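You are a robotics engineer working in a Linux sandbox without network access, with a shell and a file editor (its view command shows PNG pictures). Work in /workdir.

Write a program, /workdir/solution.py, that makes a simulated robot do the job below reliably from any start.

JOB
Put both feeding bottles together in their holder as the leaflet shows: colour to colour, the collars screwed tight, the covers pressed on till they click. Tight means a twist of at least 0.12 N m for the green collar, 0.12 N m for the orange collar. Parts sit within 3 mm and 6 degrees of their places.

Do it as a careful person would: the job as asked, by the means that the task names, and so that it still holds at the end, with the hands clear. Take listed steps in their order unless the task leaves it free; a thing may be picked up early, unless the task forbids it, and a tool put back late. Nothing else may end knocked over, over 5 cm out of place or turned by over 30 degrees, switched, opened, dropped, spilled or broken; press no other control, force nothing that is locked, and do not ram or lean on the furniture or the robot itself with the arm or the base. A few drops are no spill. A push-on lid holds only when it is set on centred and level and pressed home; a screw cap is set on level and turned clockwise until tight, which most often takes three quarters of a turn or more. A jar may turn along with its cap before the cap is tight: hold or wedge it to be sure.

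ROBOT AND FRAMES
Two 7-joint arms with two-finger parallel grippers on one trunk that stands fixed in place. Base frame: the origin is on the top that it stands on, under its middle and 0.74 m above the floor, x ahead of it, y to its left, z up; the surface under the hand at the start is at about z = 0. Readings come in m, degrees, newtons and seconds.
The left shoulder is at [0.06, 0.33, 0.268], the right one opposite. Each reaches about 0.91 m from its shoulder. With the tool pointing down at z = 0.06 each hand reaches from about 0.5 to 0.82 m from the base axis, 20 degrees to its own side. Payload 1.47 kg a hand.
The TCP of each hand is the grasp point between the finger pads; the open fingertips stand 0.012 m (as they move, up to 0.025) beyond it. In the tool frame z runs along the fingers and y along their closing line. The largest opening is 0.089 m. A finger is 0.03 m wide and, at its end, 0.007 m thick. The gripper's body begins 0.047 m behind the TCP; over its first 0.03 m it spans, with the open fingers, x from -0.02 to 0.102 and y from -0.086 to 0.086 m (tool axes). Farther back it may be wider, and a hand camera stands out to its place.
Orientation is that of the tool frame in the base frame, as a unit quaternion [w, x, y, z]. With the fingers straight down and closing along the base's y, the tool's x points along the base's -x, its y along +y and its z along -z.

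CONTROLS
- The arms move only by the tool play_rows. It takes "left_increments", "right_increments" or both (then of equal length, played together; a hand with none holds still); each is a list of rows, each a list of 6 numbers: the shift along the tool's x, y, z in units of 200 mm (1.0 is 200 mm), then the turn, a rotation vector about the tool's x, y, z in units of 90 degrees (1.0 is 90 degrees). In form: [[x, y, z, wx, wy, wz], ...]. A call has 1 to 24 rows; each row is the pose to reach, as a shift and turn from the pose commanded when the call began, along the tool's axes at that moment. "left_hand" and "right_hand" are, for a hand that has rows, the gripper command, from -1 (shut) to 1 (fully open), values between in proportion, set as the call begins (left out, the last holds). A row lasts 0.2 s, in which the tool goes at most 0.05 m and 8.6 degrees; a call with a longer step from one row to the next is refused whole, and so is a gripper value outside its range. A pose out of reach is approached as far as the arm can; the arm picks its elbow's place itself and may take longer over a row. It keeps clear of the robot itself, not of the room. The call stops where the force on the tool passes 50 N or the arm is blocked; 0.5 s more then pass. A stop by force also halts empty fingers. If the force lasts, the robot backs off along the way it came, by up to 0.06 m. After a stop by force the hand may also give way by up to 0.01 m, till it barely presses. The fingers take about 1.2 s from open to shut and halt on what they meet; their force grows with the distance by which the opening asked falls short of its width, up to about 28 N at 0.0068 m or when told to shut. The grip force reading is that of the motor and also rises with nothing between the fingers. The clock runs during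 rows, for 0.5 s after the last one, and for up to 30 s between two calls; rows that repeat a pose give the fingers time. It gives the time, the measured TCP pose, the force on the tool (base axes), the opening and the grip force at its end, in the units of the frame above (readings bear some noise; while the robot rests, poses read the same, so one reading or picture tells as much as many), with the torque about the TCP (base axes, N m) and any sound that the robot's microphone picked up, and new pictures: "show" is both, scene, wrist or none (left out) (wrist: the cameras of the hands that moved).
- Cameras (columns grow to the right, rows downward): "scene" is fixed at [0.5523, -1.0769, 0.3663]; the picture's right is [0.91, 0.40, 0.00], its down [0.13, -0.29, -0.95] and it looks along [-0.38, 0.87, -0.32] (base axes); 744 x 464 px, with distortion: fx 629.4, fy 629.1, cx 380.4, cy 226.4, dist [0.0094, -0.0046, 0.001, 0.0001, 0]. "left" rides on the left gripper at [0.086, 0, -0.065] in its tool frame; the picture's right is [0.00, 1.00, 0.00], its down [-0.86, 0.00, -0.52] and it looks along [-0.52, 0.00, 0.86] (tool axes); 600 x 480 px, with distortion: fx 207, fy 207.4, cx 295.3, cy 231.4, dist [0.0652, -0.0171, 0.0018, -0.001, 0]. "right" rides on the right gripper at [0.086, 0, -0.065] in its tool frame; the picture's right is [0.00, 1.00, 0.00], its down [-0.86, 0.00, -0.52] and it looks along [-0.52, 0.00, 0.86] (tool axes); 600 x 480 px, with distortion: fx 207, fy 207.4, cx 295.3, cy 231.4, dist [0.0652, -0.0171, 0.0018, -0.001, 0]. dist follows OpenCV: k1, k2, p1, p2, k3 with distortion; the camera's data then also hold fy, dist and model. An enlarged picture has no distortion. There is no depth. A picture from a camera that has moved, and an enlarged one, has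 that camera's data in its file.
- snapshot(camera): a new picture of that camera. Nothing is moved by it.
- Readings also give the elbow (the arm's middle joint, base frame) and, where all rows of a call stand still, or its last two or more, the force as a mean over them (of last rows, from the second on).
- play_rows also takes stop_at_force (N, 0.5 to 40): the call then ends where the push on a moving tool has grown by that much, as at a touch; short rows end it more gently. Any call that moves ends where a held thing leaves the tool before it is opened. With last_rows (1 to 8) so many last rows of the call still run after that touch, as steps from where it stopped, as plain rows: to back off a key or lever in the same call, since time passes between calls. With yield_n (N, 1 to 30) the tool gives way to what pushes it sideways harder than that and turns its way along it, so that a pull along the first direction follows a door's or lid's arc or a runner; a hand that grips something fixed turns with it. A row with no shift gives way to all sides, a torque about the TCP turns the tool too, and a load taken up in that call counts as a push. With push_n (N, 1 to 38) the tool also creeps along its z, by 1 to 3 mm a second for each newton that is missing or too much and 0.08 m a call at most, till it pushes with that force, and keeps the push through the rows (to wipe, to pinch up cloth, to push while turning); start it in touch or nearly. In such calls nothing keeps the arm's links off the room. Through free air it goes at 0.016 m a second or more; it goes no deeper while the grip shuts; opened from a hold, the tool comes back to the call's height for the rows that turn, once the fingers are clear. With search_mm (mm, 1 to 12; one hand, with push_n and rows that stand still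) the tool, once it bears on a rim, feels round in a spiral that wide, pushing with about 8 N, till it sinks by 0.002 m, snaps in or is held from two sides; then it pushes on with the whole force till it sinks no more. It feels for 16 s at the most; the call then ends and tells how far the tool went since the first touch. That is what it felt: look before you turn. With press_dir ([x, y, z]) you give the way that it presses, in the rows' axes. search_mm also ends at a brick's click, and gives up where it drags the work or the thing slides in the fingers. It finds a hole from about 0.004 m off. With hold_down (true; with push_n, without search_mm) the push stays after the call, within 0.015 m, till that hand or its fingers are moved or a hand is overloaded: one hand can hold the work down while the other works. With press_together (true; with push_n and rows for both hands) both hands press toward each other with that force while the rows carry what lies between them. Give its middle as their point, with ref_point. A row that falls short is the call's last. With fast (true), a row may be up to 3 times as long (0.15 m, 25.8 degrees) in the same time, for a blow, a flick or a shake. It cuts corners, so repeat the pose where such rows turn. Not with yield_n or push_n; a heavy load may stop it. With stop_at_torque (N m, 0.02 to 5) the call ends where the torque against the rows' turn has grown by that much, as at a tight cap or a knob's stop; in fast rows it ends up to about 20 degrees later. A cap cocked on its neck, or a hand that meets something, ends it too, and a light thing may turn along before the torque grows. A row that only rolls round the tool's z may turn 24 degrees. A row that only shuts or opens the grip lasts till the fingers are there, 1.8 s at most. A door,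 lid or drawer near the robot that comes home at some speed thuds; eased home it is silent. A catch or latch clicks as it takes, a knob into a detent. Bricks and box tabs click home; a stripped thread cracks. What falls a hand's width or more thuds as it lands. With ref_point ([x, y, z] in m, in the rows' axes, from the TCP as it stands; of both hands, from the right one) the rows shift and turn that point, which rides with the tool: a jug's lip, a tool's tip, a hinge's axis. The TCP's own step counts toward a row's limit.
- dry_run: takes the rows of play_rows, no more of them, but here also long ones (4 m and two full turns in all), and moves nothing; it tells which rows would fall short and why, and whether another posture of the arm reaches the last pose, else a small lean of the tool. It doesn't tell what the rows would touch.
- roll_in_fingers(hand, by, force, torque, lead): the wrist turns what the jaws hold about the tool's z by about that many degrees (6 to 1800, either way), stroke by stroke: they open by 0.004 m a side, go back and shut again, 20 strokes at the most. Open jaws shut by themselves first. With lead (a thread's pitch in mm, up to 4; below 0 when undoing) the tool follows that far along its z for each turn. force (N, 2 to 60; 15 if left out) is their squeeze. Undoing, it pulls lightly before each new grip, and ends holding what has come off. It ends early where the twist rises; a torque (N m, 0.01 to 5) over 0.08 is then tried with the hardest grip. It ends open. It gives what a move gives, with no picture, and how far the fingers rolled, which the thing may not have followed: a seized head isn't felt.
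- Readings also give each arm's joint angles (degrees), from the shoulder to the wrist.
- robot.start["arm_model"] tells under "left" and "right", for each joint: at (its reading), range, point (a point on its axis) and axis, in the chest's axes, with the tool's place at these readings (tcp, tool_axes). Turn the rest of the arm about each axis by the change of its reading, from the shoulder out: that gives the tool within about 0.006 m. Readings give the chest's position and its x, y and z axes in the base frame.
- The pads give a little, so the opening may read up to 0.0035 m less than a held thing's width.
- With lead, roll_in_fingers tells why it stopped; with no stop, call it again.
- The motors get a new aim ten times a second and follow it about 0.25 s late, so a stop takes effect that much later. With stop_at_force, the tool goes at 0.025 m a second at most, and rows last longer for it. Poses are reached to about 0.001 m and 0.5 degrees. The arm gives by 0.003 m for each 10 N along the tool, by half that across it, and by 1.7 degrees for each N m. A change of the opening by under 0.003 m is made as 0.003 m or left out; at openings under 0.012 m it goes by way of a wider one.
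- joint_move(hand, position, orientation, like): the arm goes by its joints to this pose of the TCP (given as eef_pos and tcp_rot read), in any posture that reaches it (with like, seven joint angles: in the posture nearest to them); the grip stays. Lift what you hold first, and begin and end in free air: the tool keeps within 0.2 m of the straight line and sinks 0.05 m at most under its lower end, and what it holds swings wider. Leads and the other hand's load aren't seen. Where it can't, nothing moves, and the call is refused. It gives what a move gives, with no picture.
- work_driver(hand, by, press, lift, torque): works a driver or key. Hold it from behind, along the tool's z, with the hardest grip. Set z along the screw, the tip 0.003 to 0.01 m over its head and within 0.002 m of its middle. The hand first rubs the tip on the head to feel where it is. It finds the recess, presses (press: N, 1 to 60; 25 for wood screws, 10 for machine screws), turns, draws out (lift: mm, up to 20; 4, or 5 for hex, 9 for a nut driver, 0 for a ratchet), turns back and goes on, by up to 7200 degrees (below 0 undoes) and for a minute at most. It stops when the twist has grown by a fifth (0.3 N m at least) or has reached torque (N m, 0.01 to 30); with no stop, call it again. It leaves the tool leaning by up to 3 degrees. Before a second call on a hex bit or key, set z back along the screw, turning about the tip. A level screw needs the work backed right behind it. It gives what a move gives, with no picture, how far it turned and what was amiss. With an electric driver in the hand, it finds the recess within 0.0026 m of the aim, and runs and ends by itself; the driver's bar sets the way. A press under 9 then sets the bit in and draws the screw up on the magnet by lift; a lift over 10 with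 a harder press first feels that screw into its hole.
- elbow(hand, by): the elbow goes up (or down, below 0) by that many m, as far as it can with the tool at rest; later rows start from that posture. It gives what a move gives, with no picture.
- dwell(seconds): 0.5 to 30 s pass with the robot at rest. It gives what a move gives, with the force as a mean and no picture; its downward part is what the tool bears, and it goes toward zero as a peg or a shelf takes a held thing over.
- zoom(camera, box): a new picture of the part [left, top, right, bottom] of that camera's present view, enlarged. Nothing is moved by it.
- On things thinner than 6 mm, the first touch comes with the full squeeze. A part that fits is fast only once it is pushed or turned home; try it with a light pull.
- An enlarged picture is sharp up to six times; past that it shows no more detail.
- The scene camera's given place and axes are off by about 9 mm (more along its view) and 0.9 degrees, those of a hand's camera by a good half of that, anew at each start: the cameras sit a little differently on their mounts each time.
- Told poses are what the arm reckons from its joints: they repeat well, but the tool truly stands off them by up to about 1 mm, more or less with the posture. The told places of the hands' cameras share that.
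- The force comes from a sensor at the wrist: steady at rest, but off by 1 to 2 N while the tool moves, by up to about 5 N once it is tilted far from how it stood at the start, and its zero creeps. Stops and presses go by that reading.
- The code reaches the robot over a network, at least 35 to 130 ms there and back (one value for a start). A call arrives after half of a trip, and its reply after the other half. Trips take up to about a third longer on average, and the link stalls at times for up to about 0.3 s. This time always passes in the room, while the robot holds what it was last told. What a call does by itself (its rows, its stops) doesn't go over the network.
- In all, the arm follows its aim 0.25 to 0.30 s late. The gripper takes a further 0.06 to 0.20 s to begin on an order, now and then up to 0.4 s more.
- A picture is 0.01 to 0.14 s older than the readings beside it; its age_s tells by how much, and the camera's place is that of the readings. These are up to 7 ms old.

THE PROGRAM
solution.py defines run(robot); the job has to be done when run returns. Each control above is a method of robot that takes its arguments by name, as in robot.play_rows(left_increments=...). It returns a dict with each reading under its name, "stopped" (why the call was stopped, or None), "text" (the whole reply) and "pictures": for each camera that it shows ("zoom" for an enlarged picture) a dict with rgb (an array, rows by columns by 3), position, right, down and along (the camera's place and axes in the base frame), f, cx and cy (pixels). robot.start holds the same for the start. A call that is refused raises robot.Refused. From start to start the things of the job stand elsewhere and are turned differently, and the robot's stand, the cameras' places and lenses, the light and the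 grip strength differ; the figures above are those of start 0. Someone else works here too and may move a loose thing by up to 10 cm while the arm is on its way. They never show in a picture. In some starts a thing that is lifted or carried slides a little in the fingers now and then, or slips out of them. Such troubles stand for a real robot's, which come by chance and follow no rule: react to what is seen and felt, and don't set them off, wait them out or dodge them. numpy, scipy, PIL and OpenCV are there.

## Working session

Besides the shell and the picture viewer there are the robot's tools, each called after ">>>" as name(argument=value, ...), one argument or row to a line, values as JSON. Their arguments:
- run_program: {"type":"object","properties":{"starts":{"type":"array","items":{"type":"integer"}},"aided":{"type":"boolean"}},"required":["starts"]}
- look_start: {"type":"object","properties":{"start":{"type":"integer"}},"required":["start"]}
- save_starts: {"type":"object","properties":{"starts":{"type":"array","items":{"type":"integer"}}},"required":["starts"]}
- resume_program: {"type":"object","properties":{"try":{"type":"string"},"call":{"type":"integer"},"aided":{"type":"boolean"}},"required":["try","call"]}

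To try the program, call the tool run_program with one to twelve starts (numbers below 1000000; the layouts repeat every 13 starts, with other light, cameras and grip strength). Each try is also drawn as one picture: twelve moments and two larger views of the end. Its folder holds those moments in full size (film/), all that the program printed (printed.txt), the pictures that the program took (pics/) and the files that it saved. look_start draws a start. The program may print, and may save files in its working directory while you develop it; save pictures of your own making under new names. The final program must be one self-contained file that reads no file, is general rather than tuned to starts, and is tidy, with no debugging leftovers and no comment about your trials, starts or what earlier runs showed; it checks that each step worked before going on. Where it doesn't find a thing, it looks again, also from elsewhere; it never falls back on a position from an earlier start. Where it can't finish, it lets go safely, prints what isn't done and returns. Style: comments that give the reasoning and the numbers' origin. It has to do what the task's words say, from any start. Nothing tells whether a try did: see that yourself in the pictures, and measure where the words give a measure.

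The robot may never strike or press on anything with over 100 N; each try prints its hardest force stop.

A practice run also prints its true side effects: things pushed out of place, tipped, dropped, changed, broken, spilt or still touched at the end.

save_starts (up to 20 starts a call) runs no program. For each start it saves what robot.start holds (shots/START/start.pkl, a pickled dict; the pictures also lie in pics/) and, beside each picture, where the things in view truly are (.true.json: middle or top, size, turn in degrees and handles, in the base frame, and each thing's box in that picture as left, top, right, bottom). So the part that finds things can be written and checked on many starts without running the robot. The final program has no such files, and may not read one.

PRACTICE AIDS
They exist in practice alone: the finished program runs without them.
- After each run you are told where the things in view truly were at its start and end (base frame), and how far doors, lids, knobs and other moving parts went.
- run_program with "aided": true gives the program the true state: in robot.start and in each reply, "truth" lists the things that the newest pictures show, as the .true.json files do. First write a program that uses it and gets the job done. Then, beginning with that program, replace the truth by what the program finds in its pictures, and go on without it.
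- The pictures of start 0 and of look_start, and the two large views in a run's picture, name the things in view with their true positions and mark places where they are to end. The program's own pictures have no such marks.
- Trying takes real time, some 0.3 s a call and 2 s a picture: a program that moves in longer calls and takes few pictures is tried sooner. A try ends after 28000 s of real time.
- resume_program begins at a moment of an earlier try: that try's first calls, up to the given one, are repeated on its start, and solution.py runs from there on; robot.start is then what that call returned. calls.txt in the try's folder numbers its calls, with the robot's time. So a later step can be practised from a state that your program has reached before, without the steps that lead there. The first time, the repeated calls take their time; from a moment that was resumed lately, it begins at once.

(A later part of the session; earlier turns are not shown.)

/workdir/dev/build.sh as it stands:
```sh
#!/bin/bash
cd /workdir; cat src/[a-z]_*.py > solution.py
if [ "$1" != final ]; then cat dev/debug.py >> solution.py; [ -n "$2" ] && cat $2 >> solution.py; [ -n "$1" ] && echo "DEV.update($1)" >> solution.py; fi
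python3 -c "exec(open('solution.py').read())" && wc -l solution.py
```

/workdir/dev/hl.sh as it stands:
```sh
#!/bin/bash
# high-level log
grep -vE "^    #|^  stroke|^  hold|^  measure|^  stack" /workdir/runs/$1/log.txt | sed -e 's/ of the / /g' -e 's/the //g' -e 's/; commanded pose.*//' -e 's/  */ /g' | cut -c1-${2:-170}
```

```bash
cd /workdir; grep -A22 "^pick_fallen orange cover" runs/042_start77/log.txt | cut -c1-210 | head -56; echo; grep -A8 "^pick_fallen green cover" runs/042_start54/log.txt | cut -c1-210; echo;  grep -A14 "^pick_fallen teat" runs/042_start42/log.txt | cut -c1-210
```

```text
pick_fallen orange cover #349
    #350 t=472.5 [5, 0.94] p=[ 459.9 -513.   138.1] tw=-40 ln=29.7 F=[0.8, -2.7, -2.6] T=0.04 w=86.1 g=0.1 e=565  
    #351 t=473.7 [3] p=[ 461.6 -514.6   92.9] tw=-41 ln=30.0 F=[1.0, -2.6, -2.2] T=0.04 w=86.1 g=0.1 e=560  
    #352 t=476.5 [11, 6] p=[ 460.6 -514.2   38.3] tw=-41 ln=29.9 F=[1.0, -2.7, -2.6] T=0.02 w=86.1 g=0.1 e=545  
    #353 t=478.7 [1, -1.0] p=[ 461.  -513.9   39.3] tw=-41 ln=30.0 F=[0.5, -2.3, 0.3] T=0.02 w=48.1 g=26.6 e=545  
set_down orange cover #353
    #355 t=484.0 [21] p=[ 508.6 -493.3   91.9] tw=-0 ln=43.8 F=[1.0, 1.7, 0.4] T=0.21 w=48.1 g=26.5 e=420  
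    #356 t=487.1 [13, 4] p=[ 507.6 -493.2   40.4] tw=0 ln=43.9 F=[1.1, 1.7, 0.1] T=0.22 w=47.7 g=25.2 e=401 ['stopped in row 13 (right hand): the force on the tool changed by as much as was asked; the commanded
    #357 t=488.1 [1, 0.3] p=[ 507.9 -493.4   40.6] tw=0 ln=44.1 F=[1.1, 1.8, 0.0] T=0.22 w=58.3 g=0.1 e=399  
    #358 t=490.2 [] p=[ 507.9 -493.4   40.6] tw=0 ln=44.1 F=[1.1, 1.7, 0.1] T=0.22 w=58.3 g=0.0 e=399  
    #359 t=491.6 [1, 0.8] p=[ 507.9 -493.4   40.6] tw=0 ln=44.1 F=[1.0, 1.8, 0.0] T=0.23 w=80.4 g=0.0 e=399  
    #360 t=493.0 [4] p=[ 507.9 -493.3  140.8] tw=0 ln=44.0 F=[0.9, 1.8, -0.2] T=0.21 w=80.4 g=0.1 e=433  
    #361 t=494.0 [] p=[ 508.1 -493.3  140.8] tw=0 ln=44.1 F=[1.1, 1.5, -0.1] T=0.19 w=80.4 g=0.0 e=432 ['right hand out of reach, approached as far as the arm can: row 1'] 
    #363 t=497.1 [12, 1.0] p=[ 491.8 -487.1  202.5] tw=70 ln=0.2 F=[0.1, -0.5, 0.0] T=0.01 w=88.7 g=0.1 e=561  
    #366 t=500.1 [11, 1.0] p=[ 491.7 -487.4  201.8] tw=-70 ln=0.3 F=[0.2, -0.1, -0.1] T=0.01 w=88.7 g=0.1 e=561  
  inspect: nothing at [ 491.9 -487.4   41.9] [99, 100] [([0.308, -0.367, 0.149], 0), ([0.412, -0.482, 0.022], 99)]
  TROUBLE the orange cover is not where it was let go
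    #368 t=504.6 [] p=[ 491.7 -487.4  201.8] tw=-70 ln=0.3 F=[0.0, -0.2, -0.1] T=0.01 w=88.7 g=0.1 e=561  
look_round  #368
    #369 t=506.4 [5] p=[ 491.2 -486.9  340. ] tw=-70 ln=0.3 F=[0.0, -0.1, -0.3] T=0.01 w=88.7 g=0.0 e=564  
    #370 t=508.5 [] p=[ 385.8 -482.5  359.5] tw=0 ln=0.3 F=[0.3, -0.3, 0.0] T=0.01 w=88.7 g=0.0 e=558  
    #371 t=509.6 [2, 1.0] p=[ 404.4 -489.7  300.6] tw=0 ln=0.4 F=[0.4, -0.4, -0.1] T=0.01 w=88.7 g=0.0 e=562  
    #373 t=512.6 [12, 1.0] p=[222.1 -99.7 299.2] tw=0 ln=0.3 F=[0.3, -0.5, 0.3] T=0.01 w=88.7 g=0.0 e=509  
--
pick_fallen orange cover #387
    #388 t=533.8 [8, 0.4] p=[ 405.6 -479.7  135.4] tw=11 ln=42.1 F=[1.0, 0.9, -0.1] T=0.12 w=61.9 g=0.1 e=516  
    #389 t=535.0 [3] p=[ 406.6 -480.    91.2] tw=12 ln=42.2 F=[1.2, 1.6, -0.1] T=0.19 w=61.9 g=0.1 e=504  
    #390 t=538.0 [12, 6] p=[ 405.3 -480.    35.3] tw=11 ln=41.4 F=[0.8, 1.1, -0.4] T=0.13 w=61.9 g=0.0 e=485  
    #391 t=540.0 [1, -1.0] p=[ 405.3 -480.    35.5] tw=11 ln=41.4 F=[0.9, 1.0, 0.0] T=0.13 w=41.6 g=25.2 e=486  
    #392 t=540.9 [] p=[ 405.3 -480.    35.5] tw=11 ln=41.4 F=[0.9, 0.9, 0.1] T=0.12 w=41.6 g=24.9 e=486 ['right hand out of reach, approached as far as the arm can: row 1'] 
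set_down orange cover #392
    #394 t=546.4 [21] p=[ 419.9 -600.1   86.7] tw=30 ln=51.4 F=[1.8, -2.2, -1.2] T=0.25 w=41.6 g=24.6 e=553  
    #395 t=549.9 [13, 4] p=[ 419.1 -598.1   26.9] tw=30 ln=51.4 F=[1.6, -2.6, -0.2] T=0.3 w=41.6 g=24.4 e=510 ['stopped in row 13 (right hand): the force on the tool changed by as much as was asked; the command
    #396 t=551.1 [1, 0.13] p=[ 419.2 -599.2   27.1] tw=30 ln=51.3 F=[1.7, -2.4, -1.1] T=0.27 w=50.0 g=0.1 e=510  
    #397 t=553.2 [] p=[ 419.1 -599.2   27.1] tw=30 ln=51.4 F=[1.7, -2.5, -1.2] T=0.28 w=50.0 g=0.0 e=510  
    #398 t=554.4 [1, 0.63] p=[ 419.1 -599.2   27.1] tw=30 ln=51.3 F=[1.7, -2.4, -1.2] T=0.27 w=72.0 g=0.0 e=510  
    #399 t=556.0 [5] p=[ 418.1 -598.3  126.8] tw=30 ln=51.3 F=[1.6, -2.4, -0.9] T=0.27 w=72.0 g=0.0 e=558  
    #401 t=558.4 [8, 1.0] p=[ 432.4 -599.8  199.8] tw=70 ln=0.2 F=[0.2, 0.1, -0.5] T=0.01 w=88.7 g=0.0 e=561  
    #404 t=561.4 [11, 1.0] p=[ 431.6 -599.1  200. ] tw=-70 ln=0.3 F=[-0.1, -0.3, -0.2] T=0.01 w=88.7 g=0.1 e=561  
  inspect orange cover pics[108, 109] at [ 432.  -599.    31.3] -> mid [ 427.7 -599.4   22.8] tilt 0 to 171 s=0.67 4s true [ 428. -600.   23.] tilt 0
pick_standing orange cover #407
    #408 t=567.1 [6, 0.56] p=[ 427.9 -599.4  149.8] tw=0 ln=0.4 F=[0.2, 0.0, -0.2] T=0.01 w=68.8 g=0.1 e=558  
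  measure orange cover pic110 moved=[ 0.  -0.2] score=0.68 err=[-0.3  0.4  0. ] tilt=0
    #410 t=568.7 [4] p=[ 427.5 -599.6   79.5] tw=-0 ln=0.1 F=[0.1, 0.2, -0.4] T=0.02 w=68.8 g=0.0 e=545  
    #411 t=571.5 [11, 6] p=[ 428.1 -599.2   26.6] tw=-0 ln=0.2 F=[0.0, -0.3, -0.1] T=0.02 w=68.8 g=0.0 e=526  
  measure orange cover pic111 moved=[0.  0.1] score=0.73 err=[-0.2  0.5  0. ] tilt=0
    #413 t=573.6 [1, -1.0] p=[ 427.9 -599.3   27.4] tw=-0 ln=0.1 F=[0.1, -0.3, 0.5] T=0.02 w=41.6 g=25.3 e=526  

pick_fallen green cover #499
    #500 t=584.3 [14, 0.4] p=[241.9 -79.7 133.8] tw=106 ln=48.1 F=[-0.5, -0.7, -1.7] T=-0.1 w=62.0 g=0.1 e=559  
    #501 t=585.5 [3] p=[242.7 -79.9  89.2] tw=106 ln=48.2 F=[-0.3, -1.5, -2.2] T=-0.16 w=62.0 g=0.0 e=548  
    #502 t=588.4 [11, 6] p=[242.7 -79.7  34.3] tw=106 ln=47.8 F=[-0.6, -1.1, -1.8] T=-0.13 w=62.0 g=0.0 e=528  
    #503 t=590.5 [1, -1.0] p=[242.9 -80.1  34.4] tw=107 ln=47.7 F=[-0.5, -0.8, -1.4] T=-0.1 w=41.6 g=27.3 e=528  
set_down green cover #503
    #505 t=596.2 [22] p=[176.  -76.1 175.2] tw=19 ln=26.2 F=[0.0, -0.2, 0.1] T=0.01 w=41.6 g=27.5 e=564  
    #506 t=597.7 DROP at p=[162.6 -76.7 109.4] w=10.8 heard=thud
  TROUBLE the part slipped out of the fingers

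pick_fallen teat of the green bottle #239
    #240 t=276.4 [9, 0.08] p=[ 182.6 -166.   131.4] tw=18 ln=42.4 F=[0.1, 0.1, 0.0] T=0.0 w=48.1 g=0.1 e=561  
    #241 t=277.7 [3] p=[ 182.2 -165.8   70.6] tw=18 ln=42.0 F=[0.0, 0.5, 0.0] T=0.02 w=48.1 g=0.0 e=557  
    #242 t=279.9 [8, 6] p=[ 184.1 -166.9   31.6] tw=18 ln=41.8 F=[0.0, 0.0, -0.1] T=0.02 w=48.1 g=0.1 e=539  
    #243 t=281.3 [1, -1.0] p=[ 184.3 -166.4   31.6] tw=18 ln=41.9 F=[0.2, 0.5, 0.2] T=0.01 w=23.2 g=27.6 e=539  
set_down teat of the green bottle #243
    #246 t=288.1 [20] p=[ 411.4 -382.7   94. ] tw=56 ln=27.6 F=[0.0, 0.3, 0.3] T=0.01 w=22.9 g=28.7 e=554  
    #247 t=291.5 [13, 4] p=[ 409.8 -382.4   33.8] tw=57 ln=27.5 F=[-0.1, 0.4, 0.8] T=0.0 w=22.9 g=28.0 e=537 ['stopped in row 13 (right hand): the force on the tool changed by as much as was asked; the commande
    #248 t=292.7 [1, -0.21] p=[ 409.8 -382.4   33.8] tw=57 ln=27.5 F=[0.3, 0.1, 0.0] T=0.0 w=34.8 g=0.1 e=537  
    #249 t=294.8 [] p=[ 409.8 -382.4   33.8] tw=57 ln=27.5 F=[0.2, 0.2, 0.0] T=0.01 w=34.8 g=0.1 e=537  
    #250 t=296.1 [1, 0.28] p=[ 409.8 -382.4   33.8] tw=57 ln=27.5 F=[0.1, 0.3, -0.2] T=0.02 w=56.8 g=0.1 e=537  
    #251 t=297.5 [4] p=[ 410.5 -381.5  134. ] tw=57 ln=27.5 F=[0.3, 0.0, 0.0] T=-0.03 w=56.8 g=0.1 e=560  
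    #253 t=299.0 [4, 1.0] p=[ 396.9 -394.1  200. ] tw=70 ln=0.1 F=[0.2, 0.1, -0.5] T=0.0 w=88.7 g=0.1 e=557  
    #256 t=301.9 [11, 1.0] p=[ 396.9 -394.8  199.3] tw=-70 ln=0.3 F=[0.1, -0.1, -0.2] T=0.01 w=88.7 g=0.2 e=545  
  inspect teat of the green bottle pics[62, 63] at [ 396.9 -394.6   13.7] -> mid [ 398.7 -404.9   10.7] tilt 108 to -115 s=0.66 3s true [ 397. -405.   10.] tilt 108
pick_fallen teat of the green bottle #258
    #259 t=309.9 [12, 0.08] p=[ 399.3 -403.4  130.7] tw=77 ln=48.2 F=[0.2, 0.3, -0.6] T=0.01 w=48.4 g=0.1 e=551  
    #260 t=311.1 [3] p=[ 399.3 -402.8   70.2] tw=77 ln=48.2 F=[0.1, 0.6, -0.6] T=-0.02 w=48.4 g=0.0 e=540  
    #261 t=313.4 [8, 6] p=[ 399.9 -403.    30.9] tw=77 ln=48.0 F=[0.1, 0.3, -0.6] T=-0.01 w=48.4 g=0.2 e=513  
    #262 t=314.8 [1, -1.0] p=[ 399.7 -402.7   31. ] tw=77 ln=47.9 F=[-0.1, 0.3, -0.2] T=-0.01 w=23.2 g=27.5 e=513  
set_down teat of the green bottle #262
    #264 t=320.3 [22] p=[ 411.1 -404.7  149.5] tw=9 ln=32.7 F=[0.3, 0.3, -0.7] T=0.03 w=23.2 g=28.4 e=545  
    #265 t=321.7 [4] p=[ 413.1 -405.    90.4] tw=0 ln=42.5 F=[0.8, -0.1, 0.0] T=0.0 w=23.2 g=27.4 e=510  
    #266 t=325.2 [13, 4] p=[ 411.6 -405.4   29. ] tw=0 ln=42.6 F=[0.0, 0.0, 0.6] T=0.0 w=23.2 g=28.0 e=487 ['stopped in row 13 (right hand): the force on the tool changed by as much as was asked; the commanded 
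    #267 t=326.5 [1, -0.21] p=[ 411.5 -405.4   28.9] tw=0 ln=42.6 F=[0.2, -0.2, -0.4] T=-0.02 w=35.7 g=0.1 e=487  
    #268 t=328.5 [] p=[ 411.6 -405.4   28.9] tw=0 ln=42.6 F=[0.3, -0.2, -0.3] T=-0.02 w=35.7 g=0.1 e=487  
    #269 t=329.8 [1, 0.28] p=[ 411.6 -405.4   28.9] tw=0 ln=42.6 F=[0.2, 0.0, -0.3] T=0.0 w=57.7 g=0.1 e=487  
    #270 t=331.4 [5] p=[ 411.4 -405.7  129.2] tw=0 ln=42.5 F=[0.2, 0.0, -0.6] T=0.0 w=57.7 g=0.0 e=521  
    #272 t=334.5 [12, 1.0] p=[ 395.  -401.4  199.6] tw=70 ln=0.3 F=[0.3, 0.2, -0.3] T=0.01 w=88.4 g=0.0 e=557  
    #275 t=337.4 [11, 1.0] p=[ 394.3 -401.1  200. ] tw=-70 ln=0.4 F=[0.2, 0.0, -0.5] T=0.01 w=88.4 g=0.0 e=557  
```

```bash
cd /workdir; for s in 42 46 54 57 65 68 75 77 79; do echo "== $s"; dev/hl.sh 042_start$s 150 | grep -E "^(pick_fallen|set_down|shove)|inspect|TESTDROP|TROUBLE" | grep -v "TEST drop" | sed -e 's/pics\[[^]]*\] at \[[^]]*\]//' -e 's/ true .*tilt/ T/' | cut -c1-110; done
```

```text
== 42
 TROUBLE part slipped out fingers
 inspect green bottle  -> mid [ 127. -164.3 26. ] tilt 90 to 161 s=0.70 7s T 90
pick_fallen green bottle #98
set_down green bottle #103
 inspect green bottle  -> mid [ 247.3 -149.8 56.2] tilt 0 to -94 s=0.65 11s T 0
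 TROUBLE teat green bottle is not where it was
 TROUBLE teat green bottle is not where it was
 inspect teat green bottle  -> mid [ 177.6 -196.3 15.8] tilt 95 to -94 s=0.64 3s T 95
pick_fallen teat green bottle #239
set_down teat green bottle #243
 inspect teat green bottle  -> mid [ 398.7 -404.9 10.7] tilt 108 to -115 s=0.66 3s T 108
pick_fallen teat green bottle #258
set_down teat green bottle #262
 inspect teat green bottle  -> mid [ 400.4 -403.1 21. ] tilt 0 to -152 s=0.77 4s T 0
 TROUBLE teat green bottle is not where it was
 inspect teat green bottle  -> mid [ 458.9 -458.7 20.7] tilt 1 to -21 s=0.77 3s T 0
TESTDROP teat green bottle share 0.53 at [ 338.8 -295.3 178.8]
 inspect teat green bottle  -> mid [ 384.9 -334.6 20.8] tilt 0 to -126 s=0.78 3s T 0
 TROUBLE part slipped out fingers
 inspect orange collar  -> mid [ 358.3 -474.5 23.2] tilt 90 to -52 s=0.74 3s T 90
pick_fallen orange collar #458
set_down orange collar #462
 inspect orange collar  -> mid [ 394. -399.4 10.5] tilt 0 to -149 s=0.76 4s T 0
TESTDROP orange cover share 0.32 at [ 431.7 -451.6 167.8]
 inspect orange cover  -> mid [ 275.6 -430.8 23. ] tilt 0 to 159 s=0.66 3s T 0
== 46
TESTDROP teat orange bottle share 0.69 at [ 265.2 -323.1 206.5]
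 inspect teat orange bottle  -> mid [ 310.5 -404.7 11.2] tilt 108 to -39 s=0.66 3s T 108
pick_fallen teat orange bottle #192
set_down teat orange bottle #196
 inspect teat orange bottle  -> mid [ 413.2 -378. 10.5] tilt 108 to 47 s=0.67 4s T 108
pick_fallen teat orange bottle #211
set_down teat orange bottle #215
 inspect teat orange bottle  -> mid [ 385.4 -407.5 22. ] tilt 0 to -20 s=0.76 4s T 0
set_down orange collar #323
 inspect orange collar  -> mid [ 326.8 -469.7 10.9] tilt 1 to 156 s=0.74 3s T 0
TESTDROP orange cover share 0.57 at [ 375.4 -389.5 190.3]
 inspect orange cover  -> mid [ 422. -554.4 21.8] tilt 99 to 89 s=0.66 3s T 99
pick_fallen orange cover #442
set_down orange cover #446
 inspect orange cover  -> mid [ 400.5 -509.3 22.3] tilt 0 to -168 s=0.68 4s T 0
== 54
TESTDROP teat green bottle share 0.22 at [ 77.4 -187.4 178.2]
 inspect: no views [ -36. -224. 10.]
 inspect: nothing at [ 237.5 -298. 135. ] [44, 45] [([-0.017, -0.214, 0.018], 140), ([0.388, -0.451, 0.021], 0
 inspect teat green bottle  -> mid [ -16.7 -214.1 18.2] tilt 140 to 18 s=0.69 4s T 140
shove_out teat green bottle #241
 inspect: nothing at [ 40.3 -153.6 24.7] [48, 49] [([-0.016, -0.201, 0.019], 144), ([0.388, -0.451, 0.021], 0)
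 TROUBLE teat green bottle is not where it was let go
 inspect: no views [ -28. -208. 10.]
 inspect: nothing at [ 237.5 -298. 135. ] [55, 56] [([-0.016, -0.201, 0.019], 144), ([0.388, -0.451, 0.021], 0
 inspect teat green bottle  -> mid [ -15.9 -199.9 19.6] tilt 144 to 1 s=0.68 4s T 144
pick_fallen teat green bottle #294
set_down teat green bottle #299
 inspect teat green bottle  -> mid [ 217.9 -126.2 10.4] tilt 109 to -39 s=0.58 3s T 108
pick_fallen teat green bottle #318
set_down teat green bottle #323
 inspect teat green bottle  -> mid [ 202.1 -147.9 20.6] tilt 1 to -85 s=0.72 3s T 0
TESTDROP green cover share 0.87 at [ 238.4 -296.9 220.4]
 inspect green cover  -> mid [246.5 -81.2 21.4] tilt 99 to -20 s=0.61 3s T 99
pick_fallen green cover #499
set_down green cover #503
 TROUBLE part slipped out fingers
 inspect green cover  -> mid [182.6 -12.4 22.9] tilt 0 to 2 s=0.57 6s T 0
== 57
TESTDROP teat orange bottle share 0.74 at [ 272.5 -358.1 207.9]
 inspect teat orange bottle  -> mid [ 302.6 -405.1 26.5] tilt 22 to -58 s=0.71 4s T 20
pick_fallen teat orange bottle #162
set_down teat orange bottle #167
 inspect teat orange bottle  -> mid [ 324.5 -472.9 21.8] tilt 0 to 11 s=0.74 3s T 0
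TESTDROP orange cover share 0.84 at [ 272.3 -358.9 220.8]
 inspect orange cover  -> mid [ 463.1 -364.3 23.4] tilt 0 to 79 s=0.63 3s T 0
== 65
TESTDROP teat green bottle share 0.57 at [ 223.4 -231.6 196.3]
 inspect teat green bottle  -> mid [ 206.1 -202.1 20.3] tilt 0 to 44 s=0.75 4s T 0
TESTDROP green cover share 0.89 at [ 221.5 -293.9 224.7]
 inspect: nothing at [ 268. -348. 120.] [82, 83] [([0.223, -0.29, 0.152], 7), ([0.473, -0.543, 0.023], 0)]
 inspect green cover  -> mid [ 223. -290.6 151.4] tilt 7 to 47 s=0.51 3s T 7
pick_fallen green cover #324
set_down green cover #330
 inspect green cover  -> mid [ 190.5 -105.6 22.8] tilt 0 to -154 s=0.56 3s T 0
== 68
TESTDROP teat orange bottle share 0.38 at [ 301.2 -448.4 169.2]
 inspect teat orange bottle  -> mid [ 296.4 -495.3 21. ] tilt 0 to -20 s=0.76 3s T 0
TESTDROP orange cover share 0.58 at [ 359.5 -381.3 193.5]
 inspect orange cover  -> mid [ 398.1 -411.7 23. ] tilt 0 to 63 s=0.67 3s T 0
== 75
TESTDROP teat orange bottle share 0.70 at [ 281. -344.7 206.6]
 inspect teat orange bottle  -> mid [ 338.7 -417.7 12.3] tilt 108 to -0 s=0.53 7s T 108
pick_fallen teat orange bottle #183
set_down teat orange bottle #187
 inspect teat orange bottle  -> mid [ 465.9 -407. 21.3] tilt 1 to -47 s=0.75 4s T 0
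TESTDROP orange cover share 0.32 at [ 371.4 -460.9 180.3]
 inspect orange cover  -> mid [ 474.4 -589.7 21.1] tilt 98 to 142 s=0.71 3s T 99
pick_fallen orange cover #377
set_down orange cover #381
 inspect orange cover  -> mid [ 471.8 -549.5 22.5] tilt 0 to -72 s=0.69 4s T 0
== 77
TESTDROP teat orange bottle share 0.48 at [ 371.3 -497.7 184.4]
 inspect teat orange bottle  -> mid [ 400.5 -519.2 21.1] tilt 0 to -2 s=0.78 4s T 0
 TROUBLE orange cover is not where it was
TESTDROP orange cover share 0.81 at [ 336. -471.5 221.5]
 inspect orange cover  -> mid [ 449.2 -515.8 22.4] tilt 98 to 160 s=0.70 3s T 99
pick_fallen orange cover #349
set_down orange cover #353
 inspect: nothing at [ 491.9 -487.4 41.9] [99, 100] [([0.308, -0.367, 0.149], 0), ([0.412, -0.482, 0.022], 99)
 TROUBLE orange cover is not where it was let go
 inspect orange cover  -> mid [ 410.9 -480.7 21.9] tilt 99 to -12 s=0.63 3s T 99
pick_fallen orange cover #387
set_down orange cover #392
 inspect orange cover  -> mid [ 427.7 -599.4 22.8] tilt 0 to 171 s=0.67 4s T 0
== 79
TESTDROP teat green bottle share 0.46 at [ 185.9 -175.1 189.1]
 inspect teat green bottle  -> mid [ 35.7 -189.9 11.4] tilt 108 to -84 s=0.65 3s T 108
pick_fallen teat green bottle #156
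set_down teat green bottle #160
 TROUBLE part slipped out fingers
 inspect teat green bottle  -> mid [ 347.6 -140.7 11.5] tilt 108 to -69 s=0.62 3s T 108
pick_fallen teat green bottle #184
set_down teat green bottle #188
 inspect teat green bottle  -> mid [ 443.1 -406.1 21.5] tilt 0 to -14 s=0.76 4s T 0
TESTDROP green cover share 0.63 at [ 215.7 -239.8 210. ]
 inspect green cover  -> mid [ 329.6 -157.4 22.8] tilt 98 to -175 s=0.58 6s T 99
pick_fallen green cover #376
set_down green cover #381
 inspect green cover  -> mid [ 139.9 -120.6 23.4] tilt 0 to 121 s=0.60 6s T 0
```

```bash
cd /workdir; cat src/c_search.py; dev/build.sh final; python3 -m pyflakes solution.py 2>&1 | head; awk 'length>120' solution.py | wc -l; grep -n -i -E "start [0-9]|trial|earlier run|debug|TODO|truth" solution.py
```

```text
# ---------------------------------------------------------------- finding things on the table

BASE = np.array([0.06, -0.33, 0.0])     # the right arm's foot
MAST = np.zeros(3)
CELL = 4 * MM
GRID = np.stack(np.meshgrid(np.arange(-0.2, 0.88, CELL), np.arange(-0.92, 0.36, CELL), indexing="ij"), -1)
LEAFLET_WIDTH, LEAFLET_DEPTH, LEAFLET_HEIGHT = 0.42, 0.193, 0.265
SOCKET_PITCH = 0.11


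def near_the_arm():
    """The cells within the arm's reach that the robot itself does not stand on."""
    from_base = np.linalg.norm(GRID - BASE[:2], axis=-1)
    return (from_base > 0.065) & (from_base < 0.8) & (np.linalg.norm(GRID - MAST[:2], axis=-1) > 0.06)


def table_colour(views):
    """The table fills most of the ground round the arm, so the median there is its colour."""
    ground = np.array([BASE + r * heading(a) for r in np.arange(0.1, 0.45, 0.02) for a in range(-30, 100, 3)])
    pixels = np.concatenate([sample(v.rgb, v.project(ground)[None])[0][v.sees(ground)] for v in views])
    for _ in range(3):
        colour = np.median(pixels, axis=0)
        off = np.ptp(np.log((pixels + 4) / (colour + 4)), axis=1)
        pixels = pixels[off <= np.percentile(off, 75)]
    return colour


def colour_maps(view, table):
    """For each colour how surely each pixel has it. Ratios to the table's colour cancel light and cast."""
    ratio = np.log((cv2.GaussianBlur(view.rgb, (0, 0), 0.7) + 4) / (table + 4)).astype(np.float32)
    light = ratio[..., 1]
    # White things are 0.16 redder and 0.14 less blue than the table.
    red, blue = ratio[..., 0] - light - 0.16, ratio[..., 2] - light + 0.14
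    burnt_out = ramp(view.rgb.min(-1), 225, 245)
    grey = np.maximum(ramp(np.hypot(red, blue), 0.15, 0.08), burnt_out)
    maps = {"green": ramp(np.minimum(-red, -blue), 0.02, 0.12),
            "orange": ramp(red - blue, 0.12, 0.3) * ramp(red, -0.08, 0.0),
            "blue": ramp(blue - red + 0.3 * np.minimum(light, 0.4), 0.42, 0.52),
            "grey": grey * ramp(light, -0.7, -0.4),
            "white": grey * ramp(light, -0.15, 0.15),
            "dark": ramp(light, -0.3, -0.7),
            "table": ramp(np.hypot(red + 0.16, blue - 0.14), 0.14, 0.09) * ramp(light, -0.9, -0.6)}
    return {name: values.astype(np.float32) for name, values in maps.items()}


# What a part looks like from above: (colour, height, inner and outer radius in mm, share that is enough).
# A share of 0 means that the colour must be absent there.
def collar_marks(colour):
    return [(colour, 20, 15, 22, 0.8), ("dark", 22, 0, 10, 0.8), (colour, 11, 32, 38, 0)]


def cover_marks(colour):
    return [(colour, 42, 0, 12, 1), (colour, 15, 0, 22, 1), (colour, 20, 38, 44, 0)]


BOTTLE_MARKS = [("grey", 108, 0, 18, 0.8), ("grey", 45, 0, 24, 0.7), ("grey", 80, 40, 46, 0)]
TEAT_MARKS = [("orange", 3, 0, 15, 0.9), ("orange", 28, 0, 5, 0.9), ("orange", 10, 24, 30, 0)]
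VENT_MARKS = [("blue", 91, 0, 16, 0.9), ("blue", 91, 24, 30, 0)]
SOCKET_MARKS = [("dark", 30, 0, 22, 0.6), ("grey", 34, 27, 33, 0.8), ("dark", 34, 28, 36, 0)]


def covered(view, shapes):
    """Which pixels lie within the outline of one of the shapes, each a set of points."""
    mask = np.zeros(view.rgb.shape[:2], np.uint8)
    for points in shapes:
        cv2.fillConvexPoly(mask, cv2.convexHull(view.project(points).clip(-5000, 5000).astype(np.int32)), 1)
    return cv2.dilate(mask, np.ones((3, 3), np.uint8)) > 0


def cell_of(points):
    index = np.round((points[..., :2] - GRID[0, 0]) / CELL).astype(int).clip(0, np.array(GRID.shape[:2]) - 1)
    return index[..., 0], index[..., 1]


class Survey:
    """A few wide pictures, laid out on a grid over the table."""

    def __init__(self, views, table, hidden=None):
        self.views, self.table, self.hidden = views, table, hidden
        self.colours = [colour_maps(view, table) for view in views]
        self.layers = {}

    def layer(self, index, height):
        """Pixels of the grid lifted to that height (mm), and where the view sees it from near enough."""
        view = self.views[index]
        if (index, height) not in self.layers:
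            if len(self.layers) > 30:
                self.layers.clear()
            points = np.dstack([GRID, np.full(GRID.shape[:2], height * MM)])
            coarse, eye = points[1::3, 1::3], view.camera[:3, 3]
            seen = view.sees(coarse) & (np.linalg.norm(coarse - eye, axis=-1) < 0.6)
            if self.hidden is not None:
                seen &= ~self.hidden(eye, coarse)
            seen = cv2.resize(seen.astype(np.float32), GRID.shape[1::-1], interpolation=cv2.INTER_NEAREST)
            self.layers[index, height] = view.project(points).astype(np.float32), seen
        return self.layers[index, height]

    def share(self, index, colour_map, height, inner, outer):
        """How much of a ring round each cell has the colour in that view. Lengths are in mm."""
        pixels, seen = self.layer(index, round(height))
        line = np.arange(-15, 16) * CELL / MM
        radius = np.hypot(line, line[:, None])
        ring = ((radius >= inner) & (radius <= outer)).astype(np.float32)
        return cv2.filter2D(sample(colour_map, pixels) * seen, -1, ring / ring.sum()).clip(0, 1)

    def likeness(self, marks, foot):
        """For each cell, how much a part with these marks seems to stand there."""
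        scores = []
        for index, colours in enumerate(self.colours):
            score = 1.0
            for colour, height, inner, outer, enough in marks:
                share = self.share(index, colours[colour], height + foot / MM, inner, outer)
                score = score * (np.minimum(share / enough, 1) if enough else 1 - share)
            scores.append(score)
        # The two best views count: in the others the part may be hidden.
        return np.sort(scores, axis=0)[-2:].mean(0)

    def nearest_views(self, point):
        near = sorted(self.views, key=lambda view: apart(view.camera[:3, 3], point))
        return [view for view in near if view.sees(point[None])[0]][:2]

    def candidates(self, solid, marks, foot, allowed, count=4):
        """The likeliest places of a part as (merit, position), checked against its outline."""
        score = self.likeness(marks, foot) * allowed
        found = []
        for _ in range(count):
            cell = np.unravel_index(score.argmax(), score.shape)
            if score[cell] < 0.12:
                break
            near = self.nearest_views(at_height(GRID[cell], foot + solid.height))
            position, edges = fit_standing(near, solid, at_height(GRID[cell], foot), 0.008, self.hidden)
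            found.append((score[cell] * max(edges, 0), position))
            score = score * (np.linalg.norm(GRID - GRID[cell], axis=-1) > 0.03)
        return sorted(found, key=lambda item: -item[0])

    def table_top(self):
        """The cells that lie well inside the table's edges."""
        cells = np.argwhere(self.likeness([("table", 0, 0, 16, 1)], 0) > 0.9)
        top = cv2.fillConvexPoly(np.zeros(GRID.shape[:2], np.uint8), cv2.convexHull(cells[:, ::-1].astype(np.int32)), 1)
        return np.pad(top[1:-1, 1:-1], 1) > 0

    def patches(self, maps, allowed, count=4):
        """Points over the allowed cells where two views agree on a patch; `maps` tell which pixels count."""
        heights, scores = range(10, 170, 10), []
        for height in heights:
            shares = [self.share(index, colour_map, height, 0, 14) for index, colour_map in enumerate(maps)]
            # Low places come first: that is where things come to rest.
            scores.append(np.sqrt(np.sort(shares, axis=0)[-2:].prod(0)) * (1 - height / 600))
        scores, found = np.array(scores) * allowed, []
        while len(found) < count and scores.max() > 0.08:
            level, *cell = np.unravel_index(scores.argmax(), scores.shape)
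            found.append(at_height(GRID[tuple(cell)], heights[level] * MM))
            scores *= np.linalg.norm(GRID - GRID[tuple(cell)], axis=-1) > 0.035
        return found

    def greenness(self, position):
        """How much more green than orange shows on the two bands of a bottle that stands there."""
        bands = position + np.array([0.026 * heading(a) + z * UP for a in range(0, 360, 15) for z in (0.012, 0.0775)])
        return sum(sample(colours["green"] - colours["orange"], view.project(bands)[None])[0][view.sees(bands)].sum()
                   for view, colours in zip(self.views, self.colours))

    def leaflet(self):
        """The middle of the leaflet's lower edge, with y pointing away behind it: white meets the table there."""
        layers = [self.layer(index, 4) for index in range(len(self.views))]
        white = sum(sample(colours["white"], pixels) * seen for colours, (pixels, seen) in zip(self.colours, layers))
        white = white / np.maximum(sum(seen for _, seen in layers), 1)
        line = np.arange(-64, 65) * CELL
        best = -1, None
        for angle in np.arange(-120, 30, 1.5):
            along = np.abs(line[:, None] * heading(angle)[0] + line * heading(angle)[1]) - LEAFLET_WIDTH / 2
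            behind = line[:, None] * heading(angle + 90)[0] + line * heading(angle + 90)[1]
            strip = ramp(np.abs(behind), 0, CELL) * ramp(np.abs(behind), 0.018, 0.014) * (along < 0.04)
            kernel = strip * np.where((behind > 0) & (along < 0), 1, -1)
            score = cv2.filter2D(white, -1, (kernel / strip.sum()).astype(np.float32))
            cell = np.unravel_index(score.argmax(), score.shape)
            if score[cell] > best[0]:
                best = score[cell], pose_of(at_height(GRID[cell], 0), turn(angle * UP))
        return best[1]


def leaflet_hides(leaflet, eye, points):
    slope = np.degrees(np.arctan2(LEAFLET_HEIGHT, LEAFLET_DEPTH))
    to_board = np.linalg.inv(leaflet @ pose_of(np.zeros(3), turn([slope, 0, 0])))
    return ray_hits_box(apply(to_board, eye), apply(to_board, points), [-LEAFLET_WIDTH / 2, 0.005, -0.01],
                        [LEAFLET_WIDTH / 2, np.hypot(LEAFLET_HEIGHT, LEAFLET_DEPTH), 0])


def calibrate(views, solid, position):
    """How the camera truly sits, from pictures of one part taken all round it, and each one's edge score then."""
    poses = [pose_of(fit_standing([view], solid, position, 0.022)[0]) for view in views]
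    found = np.zeros(8)
    for _ in range(2):
        poses = [fit_edges([view], solid, pose, [0.01, 0.01, 0.01, 0, 0, 0]) for view, pose in zip(views, poses)]
        matches = [match_edges(view, solid, pose, 0.8 * MM) for view, pose in zip(views, poses)]

        def misfit(guess):
            # The data sheet's tolerances (5 mm, half a degree) hold what the pictures leave open.
            place, parts = position + at_height(guess[6:] * MM, 0), [guess[:3] / 20, guess[3:6] / 2]
            for view, (points, pixels, normals, weights) in zip(views, matches):
                view.error = pose_of(guess[:3] * MM, turn(guess[3:6]))
                off = ((view.project(place + points) - pixels) * normals).sum(1)
                parts.append(weights * off / view.pixels_per_metre(place) / (5 * MM))
            return np.concatenate(parts)

        found = least_squares(misfit, found, loss="soft_l1", f_scale=0.1).x
        misfit(found)
        poses = [pose_of(position + at_height(found[6:] * MM, 0))] * len(views)
    return views[0].error, [edge_score([view], solid, poses[0])[0] for view in views]
1954 solution.py
python3.13: No module named pyflakes
0
```

```bash
cd /workdir; md5sum solution.py; cp solution.py out/final_v1.py
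```

```text
25edd0ac98d6f59339ef94e6627108fa  solution.py
```

>>> run_program(
  starts=[87,88,89,90,91,92,93,94,95],
  aided=false,
)

```text
start 87: the program ran to its end; ended at 423 s after 363 calls; force stops 0; side effects: none; picture: runs/043_start87/film.png
truly, at the start (base frame, m): bottle holder middle [0.221, -0.303, 0.017], turned -44.0 degrees; green feeding bottle middle [0.131, -0.085, 0.056], turned -52.0 degrees; vent tube middle [0.251, -0.194, 0.059], turned -45.0 degrees; teat middle [0.105, -0.198, 0.021], turned -56.0 degrees; orange feeding bottle middle [0.388, -0.354, 0.056], turned -68.0 degrees; vent tube middle [0.301, -0.244, 0.059], turned -45.0 degrees; teat middle [0.184, -0.399, 0.021], turned -12.0 degrees; green collar middle [-0.088, -0.279, 0.011], turned 44.0 degrees; green teat cover middle [0.019, -0.157, 0.023], turned 47.0 degrees; orange collar middle [0.334, -0.607, 0.011], turned 37.0 degrees; orange teat cover middle [0.312, -0.452, 0.023], turned 76.0 degrees; feeding bottle leaflet middle [0.408, -0.127, 0.133], turned -47.0 degrees; drying stand middle [0.276, -0.219, 0.022], turned -45.0 degrees
truly, at the end (base frame, m): bottle holder middle [0.221, -0.303, 0.017], turned -45.0 degrees; green feeding bottle middle [0.182, -0.263, 0.064], turned -3.0 degrees; vent tube middle [0.182, -0.264, 0.083], turned -29.0 degrees; orange feeding bottle middle [0.261, -0.341, 0.064], turned -89.0 degrees; vent tube middle [0.262, -0.341, 0.083], turned -103.0 degrees; teat middle [0.262, -0.341, 0.144], turned 24.0 degrees; green collar middle [0.182, -0.263, 0.121], turned 81.0 degrees; green teat cover middle [0.182, -0.263, 0.149], turned -28.0 degrees; orange collar middle [0.261, -0.341, 0.121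], turned -137.0 degrees; orange teat cover middle [0.261, -0.341, 0.149], turned 102.0 degrees; tea set leaflet middle [0.186, 0.54, 0.133], turned 135.0 degrees; feeding bottle leaflet middle [0.408, -0.127, 0.133], turned -47.0 degrees
Both bottles are put together.

start 88: the program ran to its end; ended at 455 s after 345 calls; force stops 0; side effects: none; picture: runs/043_start88/film.png
truly, at the start (base frame, m): bottle holder middle [0.249, -0.301, 0.017], turned -52.0 degrees; green feeding bottle middle [0.181, -0.104, 0.056], turned -45.0 degrees; vent tube middle [0.338, -0.211, 0.059], turned -28.0 degrees; teat middle [0.083, -0.211, 0.021], turned -39.0 degrees; orange feeding bottle middle [0.488, -0.38, 0.056], turned -25.0 degrees; vent tube middle [0.4, -0.244, 0.059], turned -28.0 degrees; teat middle [0.345, -0.409, 0.021], turned -55.0 degrees; green collar middle [0.006, -0.175, 0.011], turned 30.0 degrees; green teat cover middle [0.176, 0.0, 0.023], turned 49.0 degrees; orange collar middle [0.331, -0.595, 0.011], turned 56.0 degrees; orange teat cover middle [0.38, -0.481, 0.023], turned 35.0 degrees; feeding bottle leaflet middle [0.481, -0.085, 0.133], turned -48.0 degrees; drying stand middle [0.369, -0.228, 0.022], turned -28.0 degrees
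truly, at the end (base frame, m): bottle holder middle [0.251, -0.303, 0.017], turned -53.0 degrees; green feeding bottle middle [0.218, -0.258, 0.064], turned -80.0 degrees; vent tube middle [0.218, -0.258, 0.083], turned -40.0 degrees; orange feeding bottle middle [0.285, -0.346, 0.064], turned -32.0 degrees; vent tube middle [0.285, -0.346, 0.083], turned -59.0 degrees; green collar middle [0.218, -0.258, 0.121], turned 97.0 degrees; green teat cover middle [0.218, -0.258, 0.149], turned 4.0 degrees; orange collar middle [0.285, -0.346, 0.121], turned -61.0 degrees; orange teat cover middle [0.285, -0.346, 0.149], turned 68.0 degrees; feeding bottle leaflet middle [0.481, -0.085, 0.133], turned -48.0 degrees; drying stand middle [0.369, -0.228, 0.022], turned -28.0 degrees
Both bottles are put together.

start 89: the program ran to its end; ended at 443 s after 329 calls; force stops 0; side effects: none; picture: runs/043_start89/film.png
truly, at the start (base frame, m): bottle holder middle [0.245, -0.289, 0.017], turned -61.0 degrees; green feeding bottle middle [0.196, -0.114, 0.056], turned -63.0 degrees; vent tube middle [0.296, -0.143, 0.059], turned -43.0 degrees; teat middle [0.143, -0.164, 0.021], turned -85.0 degrees; orange feeding bottle middle [0.451, -0.282, 0.056], turned -37.0 degrees; vent tube middle [0.347, -0.191, 0.059], turned -43.0 degrees; teat middle [0.413, -0.475, 0.021], turned -68.0 degrees; green teat cover middle [0.053, -0.09, 0.023], turned 73.0 degrees; orange collar middle [0.418, -0.588, 0.011], turned 45.0 degrees; orange teat cover middle [0.462, -0.384, 0.023], turned 73.0 degrees; feeding bottle leaflet middle [0.45, -0.052, 0.133], turned -49.0 degrees; drying stand middle [0.321, -0.167, 0.022], turned -43.0 degrees
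truly, at the end (base frame, m): bottle holder middle [0.243, -0.29, 0.017], turned -62.0 degrees; green feeding bottle middle [0.218, -0.241, 0.064], turned -79.0 degrees; vent tube middle [0.217, -0.241, 0.083], turned -24.0 degrees; orange feeding bottle middle [0.269, -0.338, 0.064], turned -66.0 degrees; vent tube middle [0.269, -0.339, 0.083], turned -99.0 degrees; teat middle [0.269, -0.339, 0.144], turned -152.0 degrees; green collar middle [0.218, -0.241, 0.121], turned 121.0 degrees; green teat cover middle [0.218, -0.241, 0.149], turned 15.0 degrees; orange collar middle [0.269, -0.338, 0.121], turned -121.0 degrees; orange teat cover middle [0.269, -0.338, 0.149], turned 72.0 degrees; tea set leaflet middle [0.257, 0.54, 0.133], turned 135.0 degrees
Both bottles are put together.

start 90: the program ran to its end; ended at 474 s after 350 calls; force stops 0; side effects: none; picture: runs/043_start90/film.png
truly, at the start (base frame, m): bottle holder middle [0.322, -0.421, 0.017], turned -74.0 degrees; green feeding bottle middle [0.336, -0.163, 0.056], turned -49.0 degrees; vent tube middle [0.463, -0.276, 0.059], turned -70.0 degrees; teat middle [0.359, -0.248, 0.021], turned -46.0 degrees; orange feeding bottle middle [0.506, -0.481, 0.056], turned -17.0 degrees; vent tube middle [0.487, -0.342, 0.059], turned -70.0 degrees; teat middle [0.427, -0.536, 0.021], turned -82.0 degrees; green collar middle [0.041, -0.22, 0.011], turned 41.0 degrees; green teat cover middle [0.17, -0.254, 0.023], turned 16.0 degrees; orange collar middle [0.463, -0.623, 0.011], turned 53.0 degrees; orange teat cover middle [0.576, -0.548, 0.023], turned 60.0 degrees; feeding bottle leaflet middle [0.593, -0.161, 0.133], turned -39.0 degrees; drying stand middle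 [0.475, -0.309, 0.022], turned -70.0 degrees
truly, at the end (base frame, m): bottle holder middle [0.322, -0.421, 0.017], turned -74.0 degrees; green feeding bottle middle [0.308, -0.367, 0.064], turned -124.0 degrees; vent tube middle [0.308, -0.367, 0.083], turned -80.0 degrees; teat middle [0.309, -0.367, 0.144], turned -107.0 degrees; orange feeding bottle middle [0.338, -0.473, 0.064], turned -51.0 degrees; vent tube middle [0.338, -0.473, 0.083], turned -122.0 degrees; green collar middle [0.308, -0.367, 0.121], turned 93.0 degrees; green teat cover middle [0.308, -0.367, 0.149], turned -24.0 degrees; orange collar middle [0.338, -0.473, 0.121], turned -144.0 degrees; orange teat cover middle [0.338, -0.473, 0.149], turned 54.0 degrees; tea set leaflet middle [0.328, 0.469, 0.133], turned 135.0 degrees; drying stand middle [0.474, -0.309, 0.022], turned -70.0 degrees
Both bottles are put together.

start 91: the program ran to its end; ended at 447 s after 344 calls; force stops 0; side effects: none; picture: runs/043_start91/film.png
truly, at the start (base frame, m): bottle holder middle [0.266, -0.317, 0.017], turned -27.0 degrees; green feeding bottle middle [0.233, -0.082, 0.056], turned -72.0 degrees; vent tube middle [0.302, -0.166, 0.059], turned -39.0 degrees; teat middle [0.156, -0.161, 0.021], turned -49.0 degrees; orange feeding bottle middle [0.495, -0.337, 0.056], turned -49.0 degrees; vent tube middle [0.356, -0.21, 0.059], turned -39.0 degrees; teat middle [0.44, -0.376, 0.021], turned -68.0 degrees; green teat cover middle [0.087, -0.198, 0.023], turned 70.0 degrees; orange collar middle [0.32, -0.584, 0.011], turned 56.0 degrees; orange teat cover middle [0.473, -0.543, 0.023], turned 48.0 degrees; feeding bottle leaflet middle [0.416, -0.012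, 0.133], turned -38.0 degrees; drying stand middle [0.329, -0.188, 0.022], turned -39.0 degrees
truly, at the end (base frame, m): bottle holder middle [0.268, -0.32, 0.017], turned -26.0 degrees; green feeding bottle middle [0.219, -0.295, 0.064], turned -118.0 degrees; vent tube middle [0.219, -0.295, 0.083], turned -68.0 degrees; orange feeding bottle middle [0.317, -0.345, 0.064], turned -72.0 degrees; vent tube middle [0.318, -0.344, 0.083], turned -82.0 degrees; teat middle [0.317, -0.344, 0.144], turned -87.0 degrees; green collar middle [0.219, -0.295, 0.121], turned 62.0 degrees; green teat cover middle [0.219, -0.295, 0.149], turned -1.0 degrees; orange collar middle [0.317, -0.345, 0.121], turned -108.0 degrees; orange teat cover middle [0.317, -0.345, 0.149], turned 72.0 degrees; tea set leaflet middle [0.257, 0.54, 0.133], turned 135.0 degrees
Both bottles are put together.

start 92: the program ran to its end; ended at 454 s after 349 calls; force stops 0; side effects: none; picture: runs/043_start92/film.png
truly, at the start (base frame, m): bottle holder middle [0.248, -0.311, 0.017], turned -31.0 degrees; green feeding bottle middle [0.279, -0.12, 0.056], turned -61.0 degrees; vent tube middle [0.372, -0.203, 0.059], turned -57.0 degrees; teat middle [0.111, -0.173, 0.021], turned -55.0 degrees; orange feeding bottle middle [0.437, -0.434, 0.056], turned -44.0 degrees; vent tube middle [0.411, -0.261, 0.059], turned -57.0 degrees; teat middle [0.247, -0.487, 0.021], turned -78.0 degrees; green collar middle [0.017, -0.119, 0.011], turned 68.0 degrees; green teat cover middle [0.173, -0.112, 0.023], turned 51.0 degrees; orange collar middle [0.355, -0.527, 0.011], turned 43.0 degrees; orange teat cover middle [0.534, -0.492, 0.023], turned 82.0 degrees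; feeding bottle leaflet middle [0.458, -0.049, 0.133], turned -47.0 degrees; drying stand middle [0.391, -0.232, 0.022], turned -57.0 degrees
truly, at the end (base frame, m): bottle holder middle [0.249, -0.311, 0.017], turned -31.0 degrees; green feeding bottle middle [0.203, -0.282, 0.064], turned -94.0 degrees; vent tube middle [0.202, -0.282, 0.083], turned -36.0 degrees; orange feeding bottle middle [0.297, -0.34, 0.064], turned -88.0 degrees; vent tube middle [0.298, -0.339, 0.083], turned -126.0 degrees; green collar middle [0.203, -0.282, 0.121], turned 172.0 degrees; green teat cover middle [0.203, -0.282, 0.149], turned 7.0 degrees; orange collar middle [0.297, -0.34, 0.121], turned -164.0 degrees; orange teat cover middle [0.297, -0.34, 0.149], turned 104.0 degrees; tea set leaflet middle [0.257, 0.54, 0.133], turned 135.0 degrees; drying stand middle [0.391, -0.232, 0.022], turned -57.0 degrees
Both bottles are put together.

start 93: the program ran to its end; ended at 413 s after 315 calls; force stops 0; side effects: none; picture: runs/043_start93/film.png
truly, at the start (base frame, m): bottle holder middle [0.258, -0.348, 0.017], turned -66.0 degrees; green feeding bottle middle [0.164, -0.096, 0.056], turned -63.0 degrees; vent tube middle [0.35, -0.165, 0.059], turned -71.0 degrees; orange feeding bottle middle [0.451, -0.284, 0.056], turned -60.0 degrees; vent tube middle [0.372, -0.231, 0.059], turned -71.0 degrees; teat middle [0.388, -0.451, 0.021], turned -78.0 degrees; green collar middle [-0.048, -0.206, 0.011], turned 54.0 degrees; green teat cover middle [0.209, 0.01, 0.023], turned 16.0 degrees; orange collar middle [0.4, -0.542, 0.011], turned 17.0 degrees; orange teat cover middle [0.522, -0.476, 0.023], turned 74.0 degrees; feeding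 bottle leaflet middle [0.461, -0.027, 0.133], turned -46.0 degrees; drying stand middle [0.361, -0.198, 0.022], turned -71.0 degrees
truly, at the end (base frame, m): bottle holder middle [0.261, -0.348, 0.017], turned -67.0 degrees; green feeding bottle middle [0.24, -0.298, 0.064], turned -106.0 degrees; vent tube middle [0.24, -0.297, 0.083], turned -47.0 degrees; orange feeding bottle middle [0.283, -0.398, 0.064], turned -113.0 degrees; vent tube middle [0.283, -0.399, 0.083], turned -136.0 degrees; teat middle [0.283, -0.399, 0.144], turned -103.0 degrees; green collar middle [0.24, -0.298, 0.121], turned 97.0 degrees; green teat cover middle [0.239, -0.298, 0.149], turned -56.0 degrees; orange collar middle [0.283, -0.398, 0.121], turned -176.0 degrees; orange teat cover middle [0.283, -0.398, 0.149], turned 75.0 degrees; tea set leaflet middle [0.257, 0.54, 0.133], turned 135.0 degrees
Both bottles are put together.

start 94: the program ran to its end; ended at 474 s after 376 calls; force stops 0; side effects: none; picture: runs/043_start94/film.png
truly, at the start (base frame, m): bottle holder middle [0.221, -0.289, 0.017], turned -42.0 degrees; green feeding bottle middle [0.283, -0.13, 0.056], turned -53.0 degrees; vent tube middle [0.338, -0.194, 0.059], turned -56.0 degrees; teat middle [0.141, -0.13, 0.021], turned -14.0 degrees; orange feeding bottle middle [0.463, -0.355, 0.056], turned -83.0 degrees; vent tube middle [0.377, -0.252, 0.059], turned -56.0 degrees; teat middle [0.292, -0.52, 0.021], turned -25.0 degrees; green teat cover middle [0.163, -0.049, 0.023], turned 46.0 degrees; orange collar middle [0.387, -0.59, 0.011], turned 32.0 degrees; orange teat cover middle [0.477, -0.511, 0.023], turned 69.0 degrees; feeding bottle leaflet middle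 [0.54, -0.14, 0.133], turned -51.0 degrees; drying stand middle [0.358, -0.223, 0.022], turned -56.0 degrees
truly, at the end (base frame, m): bottle holder middle [0.22, -0.289, 0.017], turned -45.0 degrees; green feeding bottle middle [0.182, -0.249, 0.064], turned -54.0 degrees; vent tube middle [0.182, -0.249, 0.083], turned -24.0 degrees; orange feeding bottle middle [0.259, -0.328, 0.064], turned -90.0 degrees; vent tube middle [0.259, -0.328, 0.083], turned -98.0 degrees; green collar middle [0.182, -0.249, 0.121], turned 173.0 degrees; green teat cover middle [0.182, -0.249, 0.149], turned 22.0 degrees; orange collar middle [0.259, -0.328, 0.121], turned -128.0 degrees; orange teat cover middle [0.259, -0.328, 0.149], turned 101.0 degrees; tea set leaflet middle [0.257, 0.54, 0.133], turned 135.0 degrees; drying stand middle [0.357, -0.223, 0.022], turned -56.0 degrees
Both bottles are put together.

start 95: the program ran to its end; ended at 446 s after 345 calls; force stops 0; side effects: none; picture: runs/043_start95/film.png
truly, at the start (base frame, m): bottle holder middle [0.251, -0.285, 0.017], turned -53.0 degrees; green feeding bottle middle [0.192, -0.081, 0.056], turned -45.0 degrees; vent tube middle [0.322, -0.195, 0.059], turned -45.0 degrees; teat middle [0.159, -0.15, 0.021], turned -18.0 degrees; orange feeding bottle middle [0.404, -0.364, 0.056], turned -47.0 degrees; vent tube middle [0.371, -0.244, 0.059], turned -45.0 degrees; teat middle [0.26, -0.461, 0.021], turned -79.0 degrees; green collar middle [0.012, -0.091, 0.011], turned 44.0 degrees; green teat cover middle [0.113, -0.015, 0.023], turned 34.0 degrees; orange collar middle [0.4, -0.517, 0.011], turned 15.0 degrees; orange teat cover middle [0.445, -0.428, 0.023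], turned 61.0 degrees; feeding bottle leaflet middle [0.444, -0.08, 0.133], turned -50.0 degrees; drying stand middle [0.346, -0.219, 0.022], turned -45.0 degrees
truly, at the end (base frame, m): bottle holder middle [0.252, -0.285, 0.017], turned -53.0 degrees; green feeding bottle middle [0.219, -0.241, 0.064], turned -115.0 degrees; vent tube middle [0.22, -0.241, 0.083], turned -80.0 degrees; orange feeding bottle middle [0.286, -0.329, 0.064], turned -63.0 degrees; vent tube middle [0.285, -0.329, 0.083], turned -80.0 degrees; teat middle [0.285, -0.329, 0.144], turned -69.0 degrees; green collar middle [0.219, -0.241, 0.121], turned 128.0 degrees; green teat cover middle [0.219, -0.241, 0.149], turned -16.0 degrees; orange collar middle [0.286, -0.329, 0.121], turned -157.0 degrees; orange teat cover middle [0.286, -0.329, 0.149], turned 75.0 degrees; tea set leaflet middle [0.257, 0.54, 0.133], turned 135.0 degrees; drying stand middle [0.346, -0.219, 0.022], turned -45.0 degrees
Both bottles are put together.
```

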